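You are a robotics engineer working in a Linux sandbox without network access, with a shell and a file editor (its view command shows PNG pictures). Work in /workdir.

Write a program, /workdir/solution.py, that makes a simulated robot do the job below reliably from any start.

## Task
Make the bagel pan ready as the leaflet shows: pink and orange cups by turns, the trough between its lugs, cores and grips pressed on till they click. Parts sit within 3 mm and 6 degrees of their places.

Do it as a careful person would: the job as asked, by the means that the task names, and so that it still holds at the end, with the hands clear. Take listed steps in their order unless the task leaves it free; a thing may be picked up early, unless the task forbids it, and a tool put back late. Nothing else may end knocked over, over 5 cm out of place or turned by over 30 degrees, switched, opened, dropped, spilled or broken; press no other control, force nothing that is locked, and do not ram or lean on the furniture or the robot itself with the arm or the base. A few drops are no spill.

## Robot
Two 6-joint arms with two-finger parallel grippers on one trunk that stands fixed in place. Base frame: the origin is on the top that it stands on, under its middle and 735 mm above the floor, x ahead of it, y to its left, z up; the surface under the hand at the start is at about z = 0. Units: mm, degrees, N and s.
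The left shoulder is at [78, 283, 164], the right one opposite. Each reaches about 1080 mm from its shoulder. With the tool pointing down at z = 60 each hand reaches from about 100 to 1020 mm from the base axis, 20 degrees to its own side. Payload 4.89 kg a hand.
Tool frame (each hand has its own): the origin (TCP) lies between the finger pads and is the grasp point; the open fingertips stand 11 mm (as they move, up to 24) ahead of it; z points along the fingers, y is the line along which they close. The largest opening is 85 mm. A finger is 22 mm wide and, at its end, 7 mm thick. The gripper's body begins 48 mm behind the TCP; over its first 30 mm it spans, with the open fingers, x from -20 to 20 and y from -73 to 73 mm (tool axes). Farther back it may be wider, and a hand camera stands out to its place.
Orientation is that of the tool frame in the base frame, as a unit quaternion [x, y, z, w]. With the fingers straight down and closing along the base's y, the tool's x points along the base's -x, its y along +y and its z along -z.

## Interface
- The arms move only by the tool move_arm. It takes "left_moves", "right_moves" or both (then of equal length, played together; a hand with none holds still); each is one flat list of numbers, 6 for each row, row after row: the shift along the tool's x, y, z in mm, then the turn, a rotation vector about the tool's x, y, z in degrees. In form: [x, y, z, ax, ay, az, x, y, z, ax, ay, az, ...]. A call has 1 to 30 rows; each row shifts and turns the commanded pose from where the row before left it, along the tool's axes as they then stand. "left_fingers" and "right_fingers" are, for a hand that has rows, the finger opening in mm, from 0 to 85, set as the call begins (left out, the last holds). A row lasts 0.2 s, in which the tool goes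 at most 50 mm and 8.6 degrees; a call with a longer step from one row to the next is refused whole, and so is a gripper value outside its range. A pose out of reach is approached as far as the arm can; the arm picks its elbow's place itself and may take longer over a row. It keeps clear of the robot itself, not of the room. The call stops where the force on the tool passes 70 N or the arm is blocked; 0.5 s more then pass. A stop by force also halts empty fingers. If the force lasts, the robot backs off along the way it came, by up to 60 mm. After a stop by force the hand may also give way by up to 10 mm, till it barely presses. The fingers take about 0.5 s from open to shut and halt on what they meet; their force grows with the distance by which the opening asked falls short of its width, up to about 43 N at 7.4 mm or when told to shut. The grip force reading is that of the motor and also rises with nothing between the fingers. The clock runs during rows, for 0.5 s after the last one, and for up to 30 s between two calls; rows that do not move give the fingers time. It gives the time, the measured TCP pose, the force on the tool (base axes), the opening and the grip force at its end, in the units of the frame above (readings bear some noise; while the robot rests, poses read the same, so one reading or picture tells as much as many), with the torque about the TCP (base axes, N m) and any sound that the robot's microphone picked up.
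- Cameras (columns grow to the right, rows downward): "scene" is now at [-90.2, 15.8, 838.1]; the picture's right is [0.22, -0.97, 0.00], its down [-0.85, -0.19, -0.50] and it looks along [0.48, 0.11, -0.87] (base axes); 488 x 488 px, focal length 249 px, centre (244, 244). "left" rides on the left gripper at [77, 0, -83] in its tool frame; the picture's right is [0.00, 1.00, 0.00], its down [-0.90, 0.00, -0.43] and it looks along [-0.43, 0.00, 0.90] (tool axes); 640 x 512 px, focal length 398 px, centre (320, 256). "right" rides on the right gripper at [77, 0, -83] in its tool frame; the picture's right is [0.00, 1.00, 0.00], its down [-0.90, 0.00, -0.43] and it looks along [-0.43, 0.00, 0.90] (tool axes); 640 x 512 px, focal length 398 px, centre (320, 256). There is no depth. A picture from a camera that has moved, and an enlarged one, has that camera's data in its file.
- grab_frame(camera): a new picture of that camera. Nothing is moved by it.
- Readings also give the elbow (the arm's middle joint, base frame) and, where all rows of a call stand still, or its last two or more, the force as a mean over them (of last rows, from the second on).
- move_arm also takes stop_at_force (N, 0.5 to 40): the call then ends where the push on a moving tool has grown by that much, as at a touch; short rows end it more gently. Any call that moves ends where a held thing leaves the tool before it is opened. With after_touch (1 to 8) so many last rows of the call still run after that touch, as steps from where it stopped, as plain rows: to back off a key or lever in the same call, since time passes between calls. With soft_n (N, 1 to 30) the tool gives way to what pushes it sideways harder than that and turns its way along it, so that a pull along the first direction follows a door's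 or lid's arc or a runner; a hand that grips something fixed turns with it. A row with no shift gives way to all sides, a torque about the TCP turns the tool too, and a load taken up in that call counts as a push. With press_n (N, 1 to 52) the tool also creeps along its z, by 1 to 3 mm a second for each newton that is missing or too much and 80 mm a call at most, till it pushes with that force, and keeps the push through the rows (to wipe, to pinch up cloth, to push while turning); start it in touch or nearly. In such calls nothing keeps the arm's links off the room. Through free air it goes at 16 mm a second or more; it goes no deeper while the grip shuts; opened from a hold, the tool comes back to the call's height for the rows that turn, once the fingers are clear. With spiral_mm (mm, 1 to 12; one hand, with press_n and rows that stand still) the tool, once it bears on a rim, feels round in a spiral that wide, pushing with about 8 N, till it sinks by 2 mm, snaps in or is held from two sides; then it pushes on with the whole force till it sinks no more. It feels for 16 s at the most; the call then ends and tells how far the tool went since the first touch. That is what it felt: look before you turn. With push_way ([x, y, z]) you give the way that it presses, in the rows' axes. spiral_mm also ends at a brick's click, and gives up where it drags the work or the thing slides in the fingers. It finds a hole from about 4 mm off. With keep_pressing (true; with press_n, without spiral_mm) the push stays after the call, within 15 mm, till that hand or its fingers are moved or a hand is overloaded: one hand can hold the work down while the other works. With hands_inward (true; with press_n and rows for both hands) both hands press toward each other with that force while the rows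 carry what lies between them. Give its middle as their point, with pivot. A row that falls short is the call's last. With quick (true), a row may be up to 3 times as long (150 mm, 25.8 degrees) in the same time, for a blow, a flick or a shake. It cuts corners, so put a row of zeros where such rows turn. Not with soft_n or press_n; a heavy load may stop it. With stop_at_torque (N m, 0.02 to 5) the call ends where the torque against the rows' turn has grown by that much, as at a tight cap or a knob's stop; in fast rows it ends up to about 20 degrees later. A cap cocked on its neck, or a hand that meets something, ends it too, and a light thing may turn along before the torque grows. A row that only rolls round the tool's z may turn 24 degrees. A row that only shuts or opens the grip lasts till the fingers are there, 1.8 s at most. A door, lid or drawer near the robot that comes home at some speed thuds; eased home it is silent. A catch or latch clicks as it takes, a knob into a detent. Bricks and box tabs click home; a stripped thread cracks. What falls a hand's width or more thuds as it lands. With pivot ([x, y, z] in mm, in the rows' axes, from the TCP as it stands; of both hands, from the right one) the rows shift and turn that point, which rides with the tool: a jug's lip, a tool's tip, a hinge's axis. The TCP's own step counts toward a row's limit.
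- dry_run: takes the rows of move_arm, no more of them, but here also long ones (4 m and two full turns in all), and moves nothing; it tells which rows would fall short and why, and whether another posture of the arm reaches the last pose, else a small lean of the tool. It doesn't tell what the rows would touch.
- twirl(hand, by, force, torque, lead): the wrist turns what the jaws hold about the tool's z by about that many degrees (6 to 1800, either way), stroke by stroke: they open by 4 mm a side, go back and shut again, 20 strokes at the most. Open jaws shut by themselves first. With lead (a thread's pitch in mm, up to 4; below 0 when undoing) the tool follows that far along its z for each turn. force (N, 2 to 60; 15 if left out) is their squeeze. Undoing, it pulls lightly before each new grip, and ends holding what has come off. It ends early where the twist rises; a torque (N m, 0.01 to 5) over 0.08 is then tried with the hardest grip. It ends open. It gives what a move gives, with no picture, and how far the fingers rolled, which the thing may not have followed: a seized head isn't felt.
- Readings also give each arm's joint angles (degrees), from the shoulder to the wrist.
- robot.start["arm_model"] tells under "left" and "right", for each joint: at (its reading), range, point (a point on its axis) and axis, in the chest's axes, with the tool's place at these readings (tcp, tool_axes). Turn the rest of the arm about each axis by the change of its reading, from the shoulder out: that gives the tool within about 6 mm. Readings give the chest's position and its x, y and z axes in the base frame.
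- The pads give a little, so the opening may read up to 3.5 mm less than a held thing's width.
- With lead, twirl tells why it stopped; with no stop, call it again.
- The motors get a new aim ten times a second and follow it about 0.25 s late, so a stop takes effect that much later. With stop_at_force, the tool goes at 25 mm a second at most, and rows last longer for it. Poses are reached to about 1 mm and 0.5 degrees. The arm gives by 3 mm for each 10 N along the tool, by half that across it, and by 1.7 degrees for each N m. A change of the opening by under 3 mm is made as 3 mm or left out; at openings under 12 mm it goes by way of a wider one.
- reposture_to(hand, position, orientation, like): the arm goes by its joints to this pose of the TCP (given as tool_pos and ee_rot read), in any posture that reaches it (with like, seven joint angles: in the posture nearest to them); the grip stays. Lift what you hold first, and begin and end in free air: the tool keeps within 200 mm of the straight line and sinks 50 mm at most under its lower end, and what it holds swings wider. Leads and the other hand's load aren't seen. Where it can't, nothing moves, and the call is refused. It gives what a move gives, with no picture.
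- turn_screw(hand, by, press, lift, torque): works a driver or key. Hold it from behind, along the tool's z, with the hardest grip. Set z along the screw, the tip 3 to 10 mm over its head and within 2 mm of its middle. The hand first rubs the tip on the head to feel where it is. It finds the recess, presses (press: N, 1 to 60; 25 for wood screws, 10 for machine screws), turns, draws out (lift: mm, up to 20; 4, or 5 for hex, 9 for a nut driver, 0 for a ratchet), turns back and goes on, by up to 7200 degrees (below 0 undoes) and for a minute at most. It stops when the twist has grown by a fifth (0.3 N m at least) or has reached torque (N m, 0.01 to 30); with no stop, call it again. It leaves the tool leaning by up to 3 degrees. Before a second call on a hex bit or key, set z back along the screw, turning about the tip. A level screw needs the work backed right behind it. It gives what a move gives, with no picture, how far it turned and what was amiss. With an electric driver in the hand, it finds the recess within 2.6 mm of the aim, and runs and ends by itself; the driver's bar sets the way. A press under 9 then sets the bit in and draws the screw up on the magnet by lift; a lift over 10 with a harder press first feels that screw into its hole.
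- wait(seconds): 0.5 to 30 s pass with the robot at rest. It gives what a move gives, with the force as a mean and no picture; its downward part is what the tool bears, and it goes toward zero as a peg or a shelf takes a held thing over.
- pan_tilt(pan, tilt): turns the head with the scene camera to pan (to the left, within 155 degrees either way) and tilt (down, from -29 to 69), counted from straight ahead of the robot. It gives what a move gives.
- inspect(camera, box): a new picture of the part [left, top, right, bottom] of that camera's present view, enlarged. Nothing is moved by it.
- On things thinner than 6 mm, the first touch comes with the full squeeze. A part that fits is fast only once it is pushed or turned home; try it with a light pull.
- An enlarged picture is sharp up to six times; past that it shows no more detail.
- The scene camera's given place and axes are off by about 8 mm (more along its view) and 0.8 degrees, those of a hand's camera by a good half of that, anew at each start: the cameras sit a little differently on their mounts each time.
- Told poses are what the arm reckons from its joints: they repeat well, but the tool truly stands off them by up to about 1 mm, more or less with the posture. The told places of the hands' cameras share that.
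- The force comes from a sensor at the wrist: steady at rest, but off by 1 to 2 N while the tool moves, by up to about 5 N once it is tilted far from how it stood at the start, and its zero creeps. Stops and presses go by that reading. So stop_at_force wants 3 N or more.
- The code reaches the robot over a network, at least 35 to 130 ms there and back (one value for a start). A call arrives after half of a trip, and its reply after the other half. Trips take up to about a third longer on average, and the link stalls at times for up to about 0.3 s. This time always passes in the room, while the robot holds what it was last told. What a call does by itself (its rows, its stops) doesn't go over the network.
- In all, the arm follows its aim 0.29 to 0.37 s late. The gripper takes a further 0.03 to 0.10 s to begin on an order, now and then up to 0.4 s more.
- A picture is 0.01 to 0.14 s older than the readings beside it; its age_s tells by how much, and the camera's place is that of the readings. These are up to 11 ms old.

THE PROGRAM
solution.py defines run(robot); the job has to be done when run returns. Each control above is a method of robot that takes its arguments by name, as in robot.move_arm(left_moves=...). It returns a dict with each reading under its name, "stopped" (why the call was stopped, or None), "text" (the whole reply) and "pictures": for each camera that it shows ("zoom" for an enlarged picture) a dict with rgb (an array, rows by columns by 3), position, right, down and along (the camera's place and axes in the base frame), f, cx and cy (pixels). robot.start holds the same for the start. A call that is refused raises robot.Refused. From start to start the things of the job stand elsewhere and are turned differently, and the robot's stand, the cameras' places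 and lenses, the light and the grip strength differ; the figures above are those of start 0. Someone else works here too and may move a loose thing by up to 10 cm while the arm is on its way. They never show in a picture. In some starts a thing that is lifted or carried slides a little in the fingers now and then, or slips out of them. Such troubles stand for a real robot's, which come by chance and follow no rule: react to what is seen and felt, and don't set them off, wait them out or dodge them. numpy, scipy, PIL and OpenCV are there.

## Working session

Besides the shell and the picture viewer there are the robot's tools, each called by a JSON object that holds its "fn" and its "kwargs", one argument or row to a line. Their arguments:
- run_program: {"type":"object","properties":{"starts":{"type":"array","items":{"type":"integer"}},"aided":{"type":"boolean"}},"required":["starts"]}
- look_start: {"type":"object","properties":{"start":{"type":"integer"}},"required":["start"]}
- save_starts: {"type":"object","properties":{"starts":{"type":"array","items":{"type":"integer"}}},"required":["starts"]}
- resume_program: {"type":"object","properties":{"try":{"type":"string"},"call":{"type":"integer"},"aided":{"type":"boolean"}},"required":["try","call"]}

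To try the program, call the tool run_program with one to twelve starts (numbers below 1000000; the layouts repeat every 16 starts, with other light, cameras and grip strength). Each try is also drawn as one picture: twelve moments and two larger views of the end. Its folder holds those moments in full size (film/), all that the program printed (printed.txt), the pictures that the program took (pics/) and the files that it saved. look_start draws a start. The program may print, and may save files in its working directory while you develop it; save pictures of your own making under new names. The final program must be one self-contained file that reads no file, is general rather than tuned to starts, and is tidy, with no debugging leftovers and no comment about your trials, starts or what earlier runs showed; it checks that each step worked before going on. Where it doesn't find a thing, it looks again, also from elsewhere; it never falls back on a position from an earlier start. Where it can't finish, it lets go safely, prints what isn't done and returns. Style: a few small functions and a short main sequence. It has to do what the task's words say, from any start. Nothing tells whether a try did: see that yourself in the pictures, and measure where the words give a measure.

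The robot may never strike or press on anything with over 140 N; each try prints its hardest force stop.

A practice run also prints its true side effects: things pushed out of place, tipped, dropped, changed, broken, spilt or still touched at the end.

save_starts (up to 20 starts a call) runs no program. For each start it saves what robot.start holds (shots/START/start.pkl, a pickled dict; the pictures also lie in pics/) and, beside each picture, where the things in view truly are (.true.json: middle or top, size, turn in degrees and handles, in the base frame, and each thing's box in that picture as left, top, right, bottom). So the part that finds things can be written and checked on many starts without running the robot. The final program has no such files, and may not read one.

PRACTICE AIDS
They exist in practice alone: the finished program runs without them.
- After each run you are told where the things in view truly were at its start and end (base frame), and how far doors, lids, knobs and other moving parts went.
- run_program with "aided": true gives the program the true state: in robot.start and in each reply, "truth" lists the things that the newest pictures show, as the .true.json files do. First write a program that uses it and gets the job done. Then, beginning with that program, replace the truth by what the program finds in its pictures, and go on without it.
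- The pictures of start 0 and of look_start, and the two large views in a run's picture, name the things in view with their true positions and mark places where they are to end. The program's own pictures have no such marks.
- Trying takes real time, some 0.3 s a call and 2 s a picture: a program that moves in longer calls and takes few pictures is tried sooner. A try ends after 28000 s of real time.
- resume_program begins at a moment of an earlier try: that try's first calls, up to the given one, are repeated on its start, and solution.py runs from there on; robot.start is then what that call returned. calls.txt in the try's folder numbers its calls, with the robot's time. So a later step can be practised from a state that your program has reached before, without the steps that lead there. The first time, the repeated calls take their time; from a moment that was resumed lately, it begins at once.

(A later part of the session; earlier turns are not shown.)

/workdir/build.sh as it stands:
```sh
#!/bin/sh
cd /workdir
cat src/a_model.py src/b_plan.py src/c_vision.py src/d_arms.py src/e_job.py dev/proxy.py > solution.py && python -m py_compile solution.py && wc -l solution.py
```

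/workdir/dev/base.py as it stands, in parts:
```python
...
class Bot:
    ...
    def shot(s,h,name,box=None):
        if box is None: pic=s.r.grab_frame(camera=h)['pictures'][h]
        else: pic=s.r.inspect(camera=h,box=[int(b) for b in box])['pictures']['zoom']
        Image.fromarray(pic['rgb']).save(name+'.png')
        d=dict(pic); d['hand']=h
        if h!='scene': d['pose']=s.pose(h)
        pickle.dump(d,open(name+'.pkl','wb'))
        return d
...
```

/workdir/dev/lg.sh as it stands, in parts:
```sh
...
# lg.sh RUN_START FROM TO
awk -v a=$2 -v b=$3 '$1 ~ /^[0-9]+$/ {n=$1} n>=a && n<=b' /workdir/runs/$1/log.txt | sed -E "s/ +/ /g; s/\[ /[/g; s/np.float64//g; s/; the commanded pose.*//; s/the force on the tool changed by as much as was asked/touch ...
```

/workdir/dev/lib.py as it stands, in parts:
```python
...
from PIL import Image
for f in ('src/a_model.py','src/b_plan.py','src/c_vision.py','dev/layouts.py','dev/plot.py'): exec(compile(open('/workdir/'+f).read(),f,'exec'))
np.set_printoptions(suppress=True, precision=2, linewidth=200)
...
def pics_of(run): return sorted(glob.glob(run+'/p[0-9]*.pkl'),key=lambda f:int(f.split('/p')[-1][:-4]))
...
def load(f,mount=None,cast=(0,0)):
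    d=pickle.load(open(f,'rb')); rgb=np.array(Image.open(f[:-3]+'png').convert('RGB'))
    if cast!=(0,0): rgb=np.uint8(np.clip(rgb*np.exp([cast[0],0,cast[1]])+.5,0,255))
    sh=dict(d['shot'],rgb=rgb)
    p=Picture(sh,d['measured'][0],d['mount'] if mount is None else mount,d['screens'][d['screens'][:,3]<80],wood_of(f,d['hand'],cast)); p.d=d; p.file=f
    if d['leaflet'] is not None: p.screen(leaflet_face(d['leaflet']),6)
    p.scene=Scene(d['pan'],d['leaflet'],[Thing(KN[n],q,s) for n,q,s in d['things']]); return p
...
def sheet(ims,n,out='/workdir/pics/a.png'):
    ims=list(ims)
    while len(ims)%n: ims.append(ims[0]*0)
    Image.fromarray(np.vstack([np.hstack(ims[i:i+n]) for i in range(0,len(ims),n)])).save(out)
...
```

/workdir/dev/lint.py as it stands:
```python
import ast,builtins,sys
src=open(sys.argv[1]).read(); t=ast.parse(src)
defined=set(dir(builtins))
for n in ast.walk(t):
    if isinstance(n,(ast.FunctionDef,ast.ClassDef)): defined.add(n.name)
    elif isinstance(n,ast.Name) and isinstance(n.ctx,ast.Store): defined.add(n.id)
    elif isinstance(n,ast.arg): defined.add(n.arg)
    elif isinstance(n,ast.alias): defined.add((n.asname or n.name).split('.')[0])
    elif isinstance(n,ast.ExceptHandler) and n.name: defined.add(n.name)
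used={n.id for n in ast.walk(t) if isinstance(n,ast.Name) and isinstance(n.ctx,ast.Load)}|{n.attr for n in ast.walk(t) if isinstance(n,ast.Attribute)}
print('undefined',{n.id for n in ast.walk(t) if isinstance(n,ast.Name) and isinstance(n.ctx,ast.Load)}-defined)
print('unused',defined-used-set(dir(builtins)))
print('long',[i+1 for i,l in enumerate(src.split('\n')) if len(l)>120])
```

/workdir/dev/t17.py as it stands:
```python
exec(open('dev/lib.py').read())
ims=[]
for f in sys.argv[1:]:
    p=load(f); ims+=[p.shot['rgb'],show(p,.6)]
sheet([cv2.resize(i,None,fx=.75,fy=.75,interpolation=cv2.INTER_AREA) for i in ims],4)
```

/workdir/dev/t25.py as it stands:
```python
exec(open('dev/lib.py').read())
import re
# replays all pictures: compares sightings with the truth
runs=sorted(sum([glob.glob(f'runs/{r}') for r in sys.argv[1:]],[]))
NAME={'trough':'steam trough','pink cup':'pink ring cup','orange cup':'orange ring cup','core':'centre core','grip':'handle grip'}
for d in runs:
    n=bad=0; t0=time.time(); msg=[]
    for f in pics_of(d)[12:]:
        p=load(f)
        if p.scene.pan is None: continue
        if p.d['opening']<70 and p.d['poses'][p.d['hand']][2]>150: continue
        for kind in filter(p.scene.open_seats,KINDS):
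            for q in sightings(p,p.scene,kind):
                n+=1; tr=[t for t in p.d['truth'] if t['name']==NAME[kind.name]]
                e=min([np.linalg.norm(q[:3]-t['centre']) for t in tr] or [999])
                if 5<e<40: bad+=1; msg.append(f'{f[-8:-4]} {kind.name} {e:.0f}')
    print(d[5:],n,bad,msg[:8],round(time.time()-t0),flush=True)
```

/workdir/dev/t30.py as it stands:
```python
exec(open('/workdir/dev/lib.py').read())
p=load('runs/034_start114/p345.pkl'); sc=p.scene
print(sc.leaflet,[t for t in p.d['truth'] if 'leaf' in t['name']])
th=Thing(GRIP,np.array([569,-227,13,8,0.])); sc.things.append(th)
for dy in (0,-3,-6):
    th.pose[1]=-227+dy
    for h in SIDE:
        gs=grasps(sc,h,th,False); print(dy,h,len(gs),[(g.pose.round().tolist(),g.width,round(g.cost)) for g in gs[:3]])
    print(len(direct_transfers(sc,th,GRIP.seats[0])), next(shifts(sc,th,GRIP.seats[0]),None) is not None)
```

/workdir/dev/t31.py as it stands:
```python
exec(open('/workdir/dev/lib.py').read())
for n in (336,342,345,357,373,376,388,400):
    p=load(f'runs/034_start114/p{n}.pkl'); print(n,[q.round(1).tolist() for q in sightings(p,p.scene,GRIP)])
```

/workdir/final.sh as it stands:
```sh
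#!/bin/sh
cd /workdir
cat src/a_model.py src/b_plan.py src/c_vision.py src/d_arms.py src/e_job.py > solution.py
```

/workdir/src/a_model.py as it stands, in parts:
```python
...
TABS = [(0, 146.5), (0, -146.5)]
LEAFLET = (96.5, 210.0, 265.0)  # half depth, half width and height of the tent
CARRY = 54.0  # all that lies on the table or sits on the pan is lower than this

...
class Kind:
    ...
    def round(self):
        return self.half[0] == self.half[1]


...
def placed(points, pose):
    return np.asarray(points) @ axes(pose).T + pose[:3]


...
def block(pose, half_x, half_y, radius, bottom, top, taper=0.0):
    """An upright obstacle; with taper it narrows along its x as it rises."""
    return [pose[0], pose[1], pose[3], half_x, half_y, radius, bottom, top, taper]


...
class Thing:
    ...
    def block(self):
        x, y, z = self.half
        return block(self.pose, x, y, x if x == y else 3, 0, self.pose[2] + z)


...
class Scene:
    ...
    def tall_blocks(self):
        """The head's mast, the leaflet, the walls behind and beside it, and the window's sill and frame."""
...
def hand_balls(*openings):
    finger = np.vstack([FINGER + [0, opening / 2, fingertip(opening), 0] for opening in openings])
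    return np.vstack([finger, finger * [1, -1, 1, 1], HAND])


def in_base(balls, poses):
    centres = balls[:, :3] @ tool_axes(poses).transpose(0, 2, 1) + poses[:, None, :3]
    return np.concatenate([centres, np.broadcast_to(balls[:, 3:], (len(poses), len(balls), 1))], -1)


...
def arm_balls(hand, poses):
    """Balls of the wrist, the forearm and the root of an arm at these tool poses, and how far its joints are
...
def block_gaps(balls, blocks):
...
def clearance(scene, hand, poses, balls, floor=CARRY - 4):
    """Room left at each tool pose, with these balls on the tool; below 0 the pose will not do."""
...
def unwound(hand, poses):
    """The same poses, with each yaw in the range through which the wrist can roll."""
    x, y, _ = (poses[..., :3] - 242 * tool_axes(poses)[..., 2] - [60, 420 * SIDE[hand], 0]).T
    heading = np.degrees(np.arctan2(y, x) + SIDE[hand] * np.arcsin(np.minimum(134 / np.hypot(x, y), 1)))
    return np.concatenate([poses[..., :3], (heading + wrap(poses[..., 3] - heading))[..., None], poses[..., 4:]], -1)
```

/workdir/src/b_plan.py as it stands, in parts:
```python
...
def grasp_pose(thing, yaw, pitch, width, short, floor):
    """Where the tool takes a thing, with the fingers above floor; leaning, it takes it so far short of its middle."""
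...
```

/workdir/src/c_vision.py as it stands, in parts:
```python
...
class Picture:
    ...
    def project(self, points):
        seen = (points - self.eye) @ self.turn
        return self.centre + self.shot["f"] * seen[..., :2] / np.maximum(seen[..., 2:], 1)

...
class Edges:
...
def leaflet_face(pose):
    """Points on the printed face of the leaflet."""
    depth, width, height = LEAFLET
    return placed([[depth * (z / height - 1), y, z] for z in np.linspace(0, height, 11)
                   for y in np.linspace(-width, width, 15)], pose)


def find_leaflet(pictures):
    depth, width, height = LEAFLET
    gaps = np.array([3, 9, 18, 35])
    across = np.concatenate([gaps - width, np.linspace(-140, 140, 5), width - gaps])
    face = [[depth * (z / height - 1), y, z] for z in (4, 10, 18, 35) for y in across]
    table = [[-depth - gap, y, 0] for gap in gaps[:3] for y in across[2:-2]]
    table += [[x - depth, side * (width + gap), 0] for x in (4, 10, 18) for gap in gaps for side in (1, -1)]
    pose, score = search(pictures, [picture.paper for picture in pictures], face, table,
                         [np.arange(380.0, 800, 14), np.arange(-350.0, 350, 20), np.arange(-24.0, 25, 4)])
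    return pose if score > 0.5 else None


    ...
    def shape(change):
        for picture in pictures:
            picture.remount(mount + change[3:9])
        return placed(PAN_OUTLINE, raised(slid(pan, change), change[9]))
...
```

View /workdir/pics/a.png

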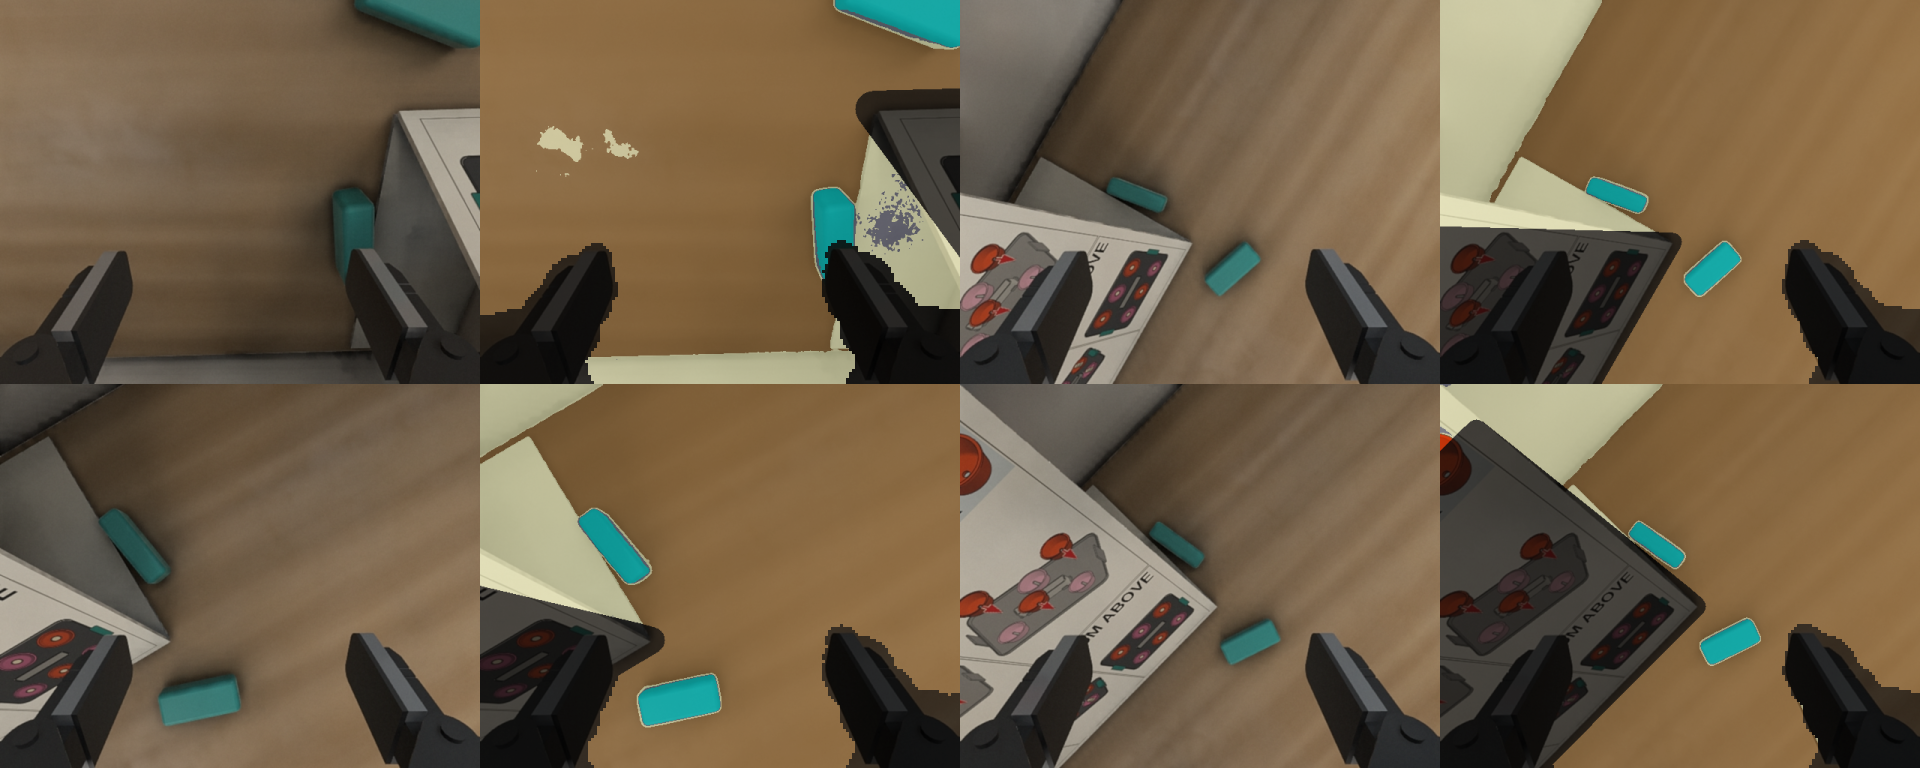

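```bash
cd /workdir; python3 - <<'EOF'
p='src/c_vision.py'; s=open(p).read()
s=s.replace("for z in np.linspace(0, height, 11)\n                   for y in np.linspace(-width, width, 15)], pose)","for z in np.linspace(0, height, 27)\n                   for y in np.linspace(-width, width, 43)], pose)"); open(p,'w').write(s)
EOF
sed -i 's/\[569,-227,13,8,0.\]/[569.2,-227,13,-82,0.]/' dev/t30.py; python3 dev/t30.py; python3 dev/t31.py;  python3 dev/t17.py runs/034_start114/p336.pkl runs/034_start114/p342.pkl runs/034_start114/p345.pkl runs/034_start114/p357.pkl
```

```text
[590.    -1.25   0.    -0.5    0.  ] [{'name': 'leaflet', 'centre': [588.0, 0.0, 133.0], 'size': [420.0, 193.0, 265.0], 'yaw': -90.0, 'tilt': 0, 'foot_top_z': [0.0, 265.0]}]
0 left 0 []
0 right 0 []
0 False
-3 left 0 []
-3 right 0 []
0 False
-6 left 0 []
-6 right 0 []
0 False
336 []
342 [[569.4, -227.3, 13.0, -81.9, 0.0], [440.0, -207.7, 9.0, -19.0, 90.0]]
345 [[569.1, -227.6, 13.0, -81.7, 0.0], [440.4, -207.8, 9.0, -19.1, 90.0]]
357 [[569.1, -227.8, 13.0, -81.7, 0.0], [439.7, -207.9, 9.0, -19.2, 90.0]]
373 [[569.5, -227.4, 13.0, -81.6, 0.0], [440.0, -207.7, 9.0, -19.7, 90.0]]
376 [[569.2, -227.6, 13.0, -81.6, 0.0], [440.5, -207.9, 9.0, -19.2, 90.0]]
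388 [[569.2, -227.8, 13.0, -81.5, 0.0], [440.0, -207.9, 9.0, -19.1, 90.0]]
400 []
```

View /workdir/pics/a.png

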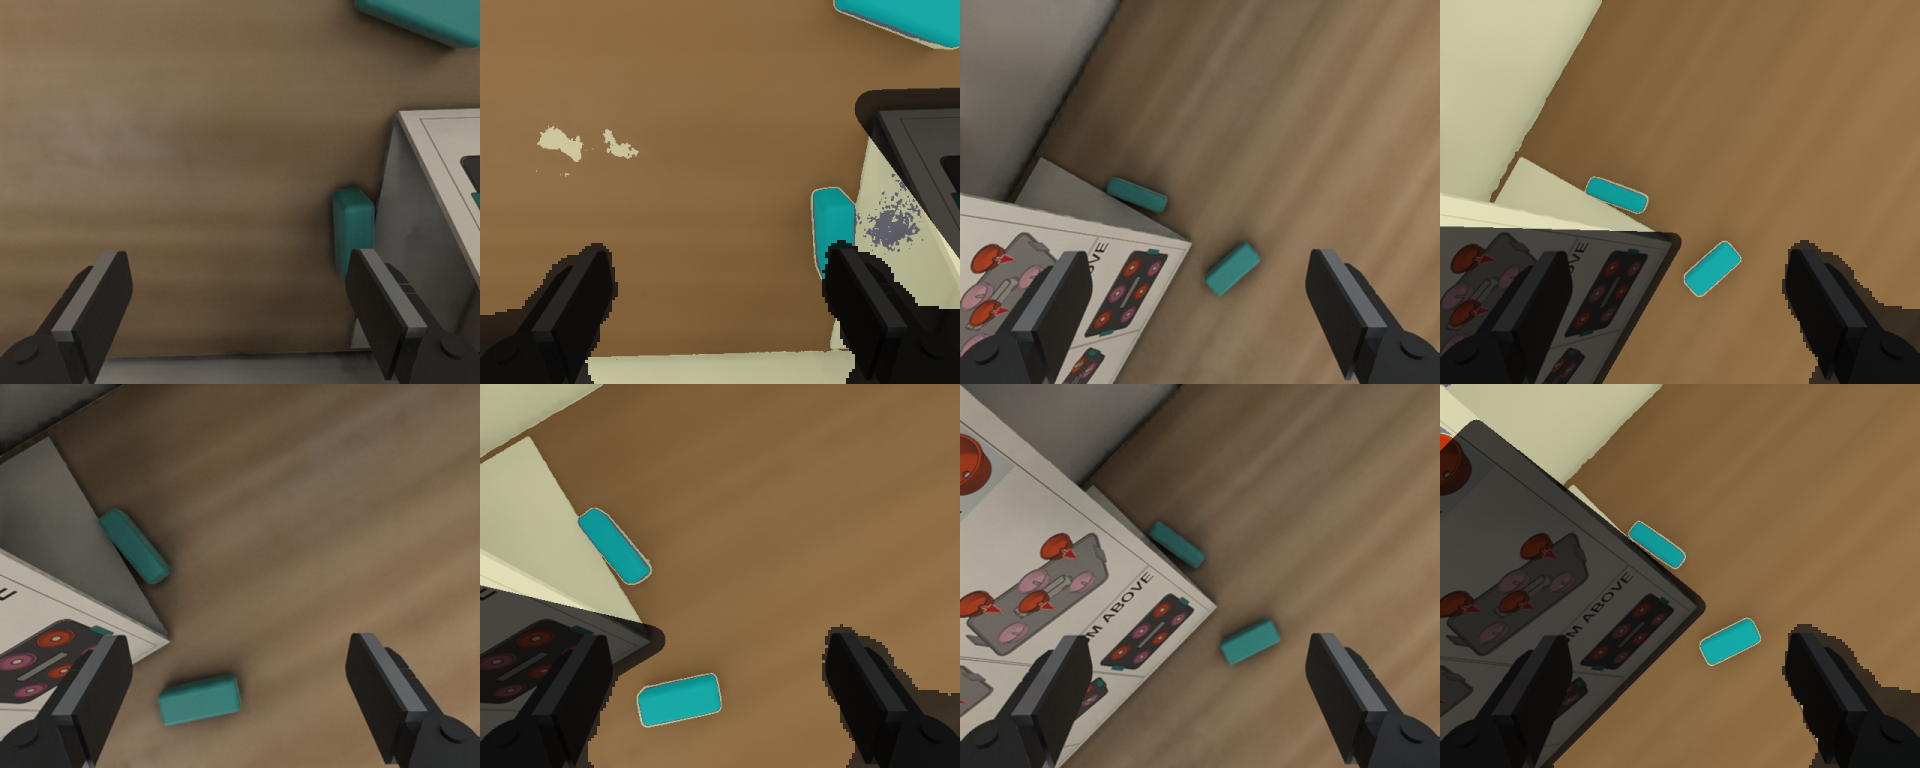

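```bash
cd /workdir; grep -n -A5 "def leaflet_face" src/c_vision.py; cat > dev/t32.py <<'EOF'
exec(open('/workdir/dev/lib.py').read())
ims=[]
fs=pics_of('runs/034_start114')
for f in [fs[0],fs[2]]+[f'runs/034_start114/p{n}.pkl' for n in (336,342,345,357)]:
    p=load(f); im=p.shot['rgb'].copy(); print(p.eye.round())
    for xr,c in ((588,(0,255,0)),(620,(255,0,0)),(650,(0,0,255))):
        for y in (-210,210):
            P=np.linspace([491.5,y,0],[xr,y,265],54); P=P[(P-p.eye)@p.turn[:,2]>15]
            for q in p.project(P): 
                if abs(q).max()<2000: cv2.circle(im,tuple(int(v) for v in q),1,c,-1)
    ims.append(im)
sheet(ims,3)
EOF
python3 dev/t32.py
```

```text
183:def leaflet_face(pose):
184-    """Points on the printed face of the leaflet."""
185-    depth, width, height = LEAFLET
186-    return placed([[depth * (z / height - 1), y, z] for z in np.linspace(0, height, 27)
187-                   for y in np.linspace(-width, width, 43)], pose)
188-
[251. 229. 469.]
[ 250. -230.  467.]
[ 460. -297.  170.]
[ 517. -263.  336.]
[ 511. -283.  247.]
[ 531. -219.  335.]
```

View /workdir/pics/a.png

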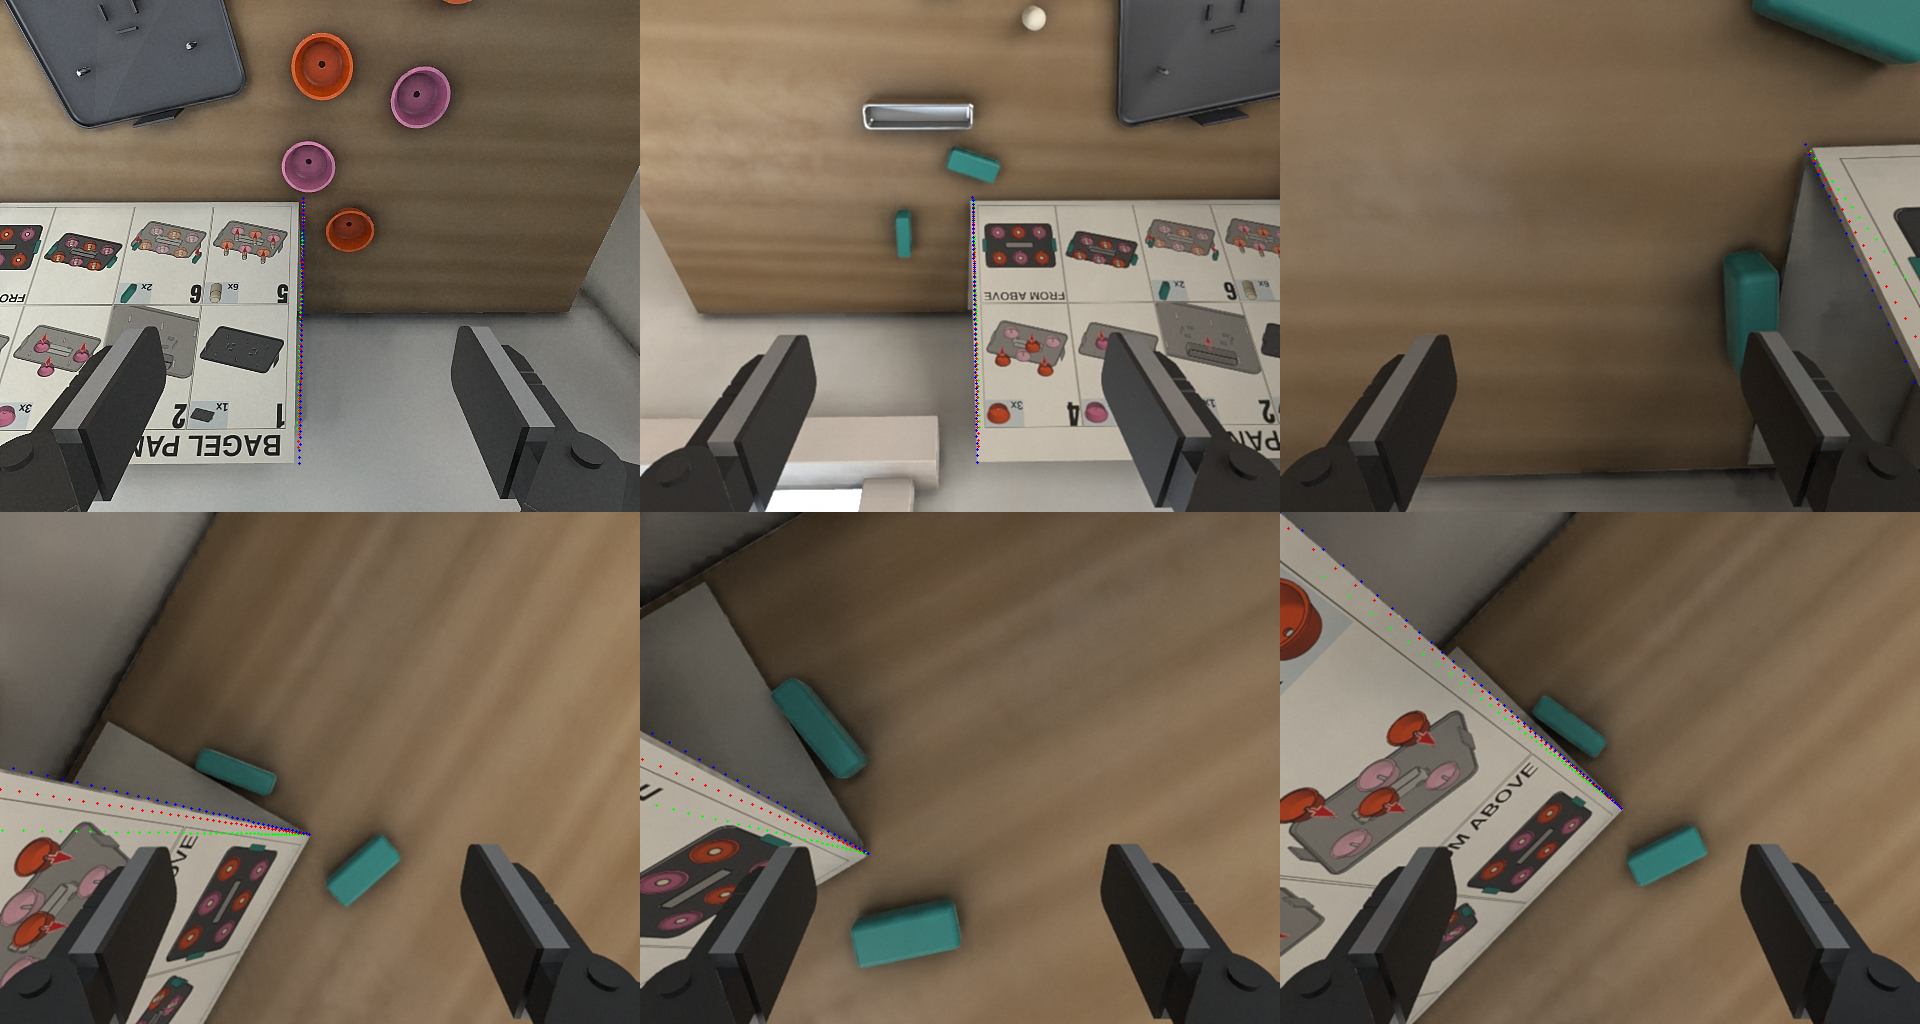

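```bash
cd /workdir; python3 - <<'EOF'
def rep(p,a,b):
    s=open(p).read(); assert a in s,(p,a); open(p,'w').write(s.replace(a,b))
rep('src/a_model.py',"LEAFLET = (96.5, 210.0, 265.0)  # half depth, half width and height of the tent\n","LEAFLET = (96.5, 210.0, 265.0, 0.58)  # half depth and half width of its foot, its height, and how it leans back\n")
rep('src/a_model.py',"""            depth, width, height = LEAFLET
            x, y = self.leaflet[:2]
            blocks += [block(self.leaflet, depth + 4, width + 4, 0, 0, height + 4, depth / height),
""","""            depth, width, height, lean = LEAFLET
            x, y = self.leaflet[:2]
            top = [*placed([lean * height - depth, 0, 0], self.leaflet), self.leaflet[3]]
            blocks += [block(top, lean * height + 5, width + 4, 0, 0, height + 4, lean),
""")
rep('src/c_vision.py',"""    depth, width, height = LEAFLET
    return placed([[depth * (z / height - 1), y, z] for z in np.linspace(0, height, 27)
                   for y in np.linspace(-width, width, 43)], pose)
""","""    depth, width, height, lean = LEAFLET
    return placed([[lean * z - depth, y, z] for z in np.linspace(0, height, 21)
                   for y in np.linspace(-width, width, 29)], pose)
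""")
rep('src/c_vision.py',"""    depth, width, height = LEAFLET
    gaps""","""    depth, width, _, lean = LEAFLET
    gaps""")
rep('src/c_vision.py',"face = [[depth * (z / height - 1), y, z]","face = [[lean * z - depth, y, z]")
EOF
cat >> dev/t30.py <<'EOF'
th.pose[1]=-227.5
for pitch in (-20,-30,-40,40,50,60):
  for shy in (6,11):
    pose=unwound('right',grasp_pose(th,-82+(0 if pitch>0 else 180),pitch,62,shy,0)[None])
    b=in_base(hand_balls(73),pose); w,f,r,sl=arm_balls('right',pose)
    print(pitch,shy,pose.round(),clearance(sc,'right',pose,hand_balls(73),0),[block_gaps(b,[k]).round(1)[0] for k in sc.tall_blocks()[2:]],[block_gaps(np.concatenate([w,f],1),[k]).round(1)[0] for k in sc.tall_blocks()[2:]],sl.round(),np.argmin([block_gaps(b[:,i:i+1],sc.tall_blocks()[2:3]) for i in range(b.shape[1])]))
EOF
python3 dev/t30.py | sed 's/np.float64//g'; cat dev/t23.py
```

```text
[590.    -1.25   0.    -0.5    0.  ] [{'name': 'leaflet', 'centre': [588.0, 0.0, 133.0], 'size': [420.0, 193.0, 265.0], 'yaw': -90.0, 'tilt': 0, 'foot_top_z': [0.0, 265.0]}]
0 left 0 []
0 right 0 []
0 False
-3 left 0 []
-3 right 0 []
0 False
-6 left 0 []
-6 right 0 []
0 False
-20 6 [[ 570. -237.   28.   98.  -20.]] [-21.38] [(-10.0), (42.2), (803.8), (-21.4), (13.6)] [(87.7), (112.7), (860.4), (47.7), (82.7)] [62.] 28
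-20 11 [[ 571. -242.   28.   98.  -20.]] [-22.08] [(-5.1), (41.5), (808.8), (-22.1), (12.9)] [(90.5), (112.0), (864.3), (47.0), (82.0)] [61.] 28
-30 6 [[ 571. -238.   27.   98.  -30.]] [-27.08] [(0.6), (37.9), (814.8), (-27.1), (7.9)] [(108.2), (106.3), (891.7), (41.3), (76.3)] [56.] 11
-30 11 [[ 571. -243.   27.   98.  -30.]] [-27.78] [(5.5), (37.2), (819.7), (-27.8), (7.2)] [(111.7), (105.5), (895.7), (40.5), (75.5)] [55.] 11
-40 6 [[ 571. -239.   26.   98.  -40.]] [-32.24] [(1.1), (32.8), (815.2), (-32.2), (2.8)] [(130.2), (99.3), (920.7), (34.3), (69.3)] [49.] 11
-40 11 [[ 572. -244.   26.   98.  -40.]] [-32.93] [(6.0), (32.1), (820.2), (-32.9), (2.1)] [(134.2), (98.4), (924.8), (33.4), (68.4)] [48.] 11
40 6 [[ 571. -239.   26.  -82.   40.]] [-32.24] [(-2.5), (32.8), (811.1), (-32.2), (2.8)] [(130.2), (99.3), (920.7), (34.3), (69.3)] [99.] 26
40 11 [[ 572. -244.   26.  -82.   40.]] [-32.93] [(2.3), (32.1), (816.1), (-32.9), (2.1)] [(134.2), (98.4), (924.8), (33.4), (68.4)] [100.] 26
50 6 [[ 571. -241.   25.  -82.   50.]] [-36.35] [(1.7), (28.3), (815.9), (-36.4), (-1.5)] [(152.0), (91.4), (947.2), (26.4), (61.4)] [107.] 1
50 11 [[ 572. -245.   25.  -82.   50.]] [-37.04] [(6.7), (27.6), (820.9), (-37.0), (-2.2)] [(156.2), (90.4), (951.4), (25.4), (60.4)] [108.] 1
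60 6 [[ 571. -241.   24.  -82.   60.]] [-16.36] [(2.6), (24.7), (816.8), (-16.4), (7.8)] [(172.3), (81.8), (971.3), (18.0), (52.6)] [118.] 1
60 11 [[ 572. -246.   24.  -82.   60.]] [-16.71] [(7.5), (24.0), (821.7), (-16.7), (7.2)] [(176.1), (80.7), (975.7), (16.8), (51.4)] [118.] 1
exec(open('dev/lib.py').read())
import re
runs=sorted(sum([glob.glob(f'runs/{r}_start*') for r in sys.argv[1:]],[]))
T={}
for d in glob.glob('runs/0[23]*_start*'):
    s=int(d.split('start')[1])%16
    if s in T: continue
    for f in pics_of(d)[:12]:
        t=[t for t in (pickle.load(open(f,'rb'))['truth'] or []) if t['name']=='leaflet']
        if t: T[s]=t[0]; break
out=[]
for d in runs:
    s=int(d.split('start')[1]); fs=pics_of(d); ks=[pickle.load(open(f,'rb')) for f in fs]; m={k['hand']:k['mount'] for k in ks}
    first=[(f,k) for f,k in zip(fs,ks) if not k['things']][:4]
    ps=[load(f) for f,k in first]
    for p in ps: p.remount(m[p.d['hand']])
    t0=time.time(); e=find_leaflet(ps); tr=T.get(s%16)
    out.append(f"{s}:"+('None' if e is None else f"({e[0]-tr['centre'][0]:.0f},{e[1]-tr['centre'][1]:.0f},{wrap(e[3]-tr['yaw']-90,180):.0f})"))
print(len(ps),round(time.time()-t0,1),' '.join(out))
```

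```bash
cd /workdir; cp src_bak_034/b_plan.py src/b_plan.py; (python3 dev/t23.py 034 033 > /tmp/o1.txt 2>&1 &) ; timeout 550 python3 dev/t25.py '034_start114' '034_start11[356]' 2>&1 | cut -c1-250; cat /tmp/o1.txt
```

```text
034_start113 56 4 ['p233 core 6', 'p271 core 5', 'p307 core 5', 'p346 core 5'] 11
034_start114 96 3 ['p226 core 6', 'p245 core 5', 'p322 core 5'] 40
034_start115 102 6 ['p249 core 5', 'p268 core 5', 'p319 core 5', 'p356 core 5', 'p409 core 5', 'p489 core 6'] 15
034_start116 66 4 ['p238 core 6', 'p276 core 6', 'p295 core 5', 'p348 core 6'] 9
4 0.4 100:(-1,1,0) 101:(2,1,-1) 102:(1,2,0) 103:(1,0,0) 104:(1,-1,-1) 105:(-1,0,-0) 107:(1,-2,-1) 108:(-0,3,0) 111:(2,-2,-0) 96:(2,-2,0) 98:(-1,-2,-0) 99:(-1,2,-0) 113:(2,3,0) 114:(1,-1,-0) 115:(-1,2,-0) 116:(-1,-0,0) 117:(1,-0,-1) 122:(0,2,-0) 123:(1,-1,-0) 124:(-0,0,0) 125:(2,2,0) 126:(2,-0,0) 98:(0,-2,-0) 99:(-1,2,-0)
```

```bash
cd /workdir; (timeout 550 python3 dev/t10.py 1 2 3 4 5 > /tmp/o1.txt 2>&1 &) ; timeout 550 python3 dev/t10.py 1 11 12 0 7 2>&1 | cut -c1-200 | tail -12; sleep 5; cut -c1-200 /tmp/o1.txt | tail -12; ./final.sh; python3 dev/lint.py solution.py; ./build.sh
```

```text
11 0 ok orange cup [450.54 298.23  12.   -94.89   0.  ]  tR pL pL pL oL oL oL cR cR cR cR cR* cR cRS cR* cR gR gRS gR* gR 5s
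12 0 ok pink cup [365.41 220.71  12.   -69.72   0.  ]  tR pL pL pLS pL oL oL oL cR cR cR cR cRS cR* cR cRS cR* cR gR gL 5s
0 0 ok pink cup [241.51 405.39  12.   -66.21   0.  ]  tR pL pL pL oL oL oL cL cR cR cR cR cR* cR gR gL 6s
7 0 ok orange cup [153.05 248.96  12.   -68.48   0.  ]  tR pL pL pL oL oL oL cR cR cR cR cR* cR cR* cR gR gRS gR* gR 6s
2 0 ok grip [ 431.01 -133.24    9.    188.69   90.  ]  tR pL pL pL oL oL oL cR cR cR cR cR cR* cR gR gR* gRS gL 5s
3 0 ok core [ 119.47 -208.59   17.   -106.73    0.  ]  tR pL pL pL oL oL oL cR cR cR* cR cR* cR cRS cR* cR cRS cR* cR gR gR 6s
4 0 ok core [ 527.76 -211.81   17.   -107.59    0.  ]  tR pL pL pL oL oL oL cR cR cR cR cR cRS cR* cR gR gR 5s
5 0 ok pink cup [333.16 330.7   12.   -53.77   0.  ]  tR pL pL pL oL oL oL cR cR cR cR cR cR* cR gR gR 4s
undefined set()
unused {'__init__', '_', 'run'}
long []
1535 solution.py
```

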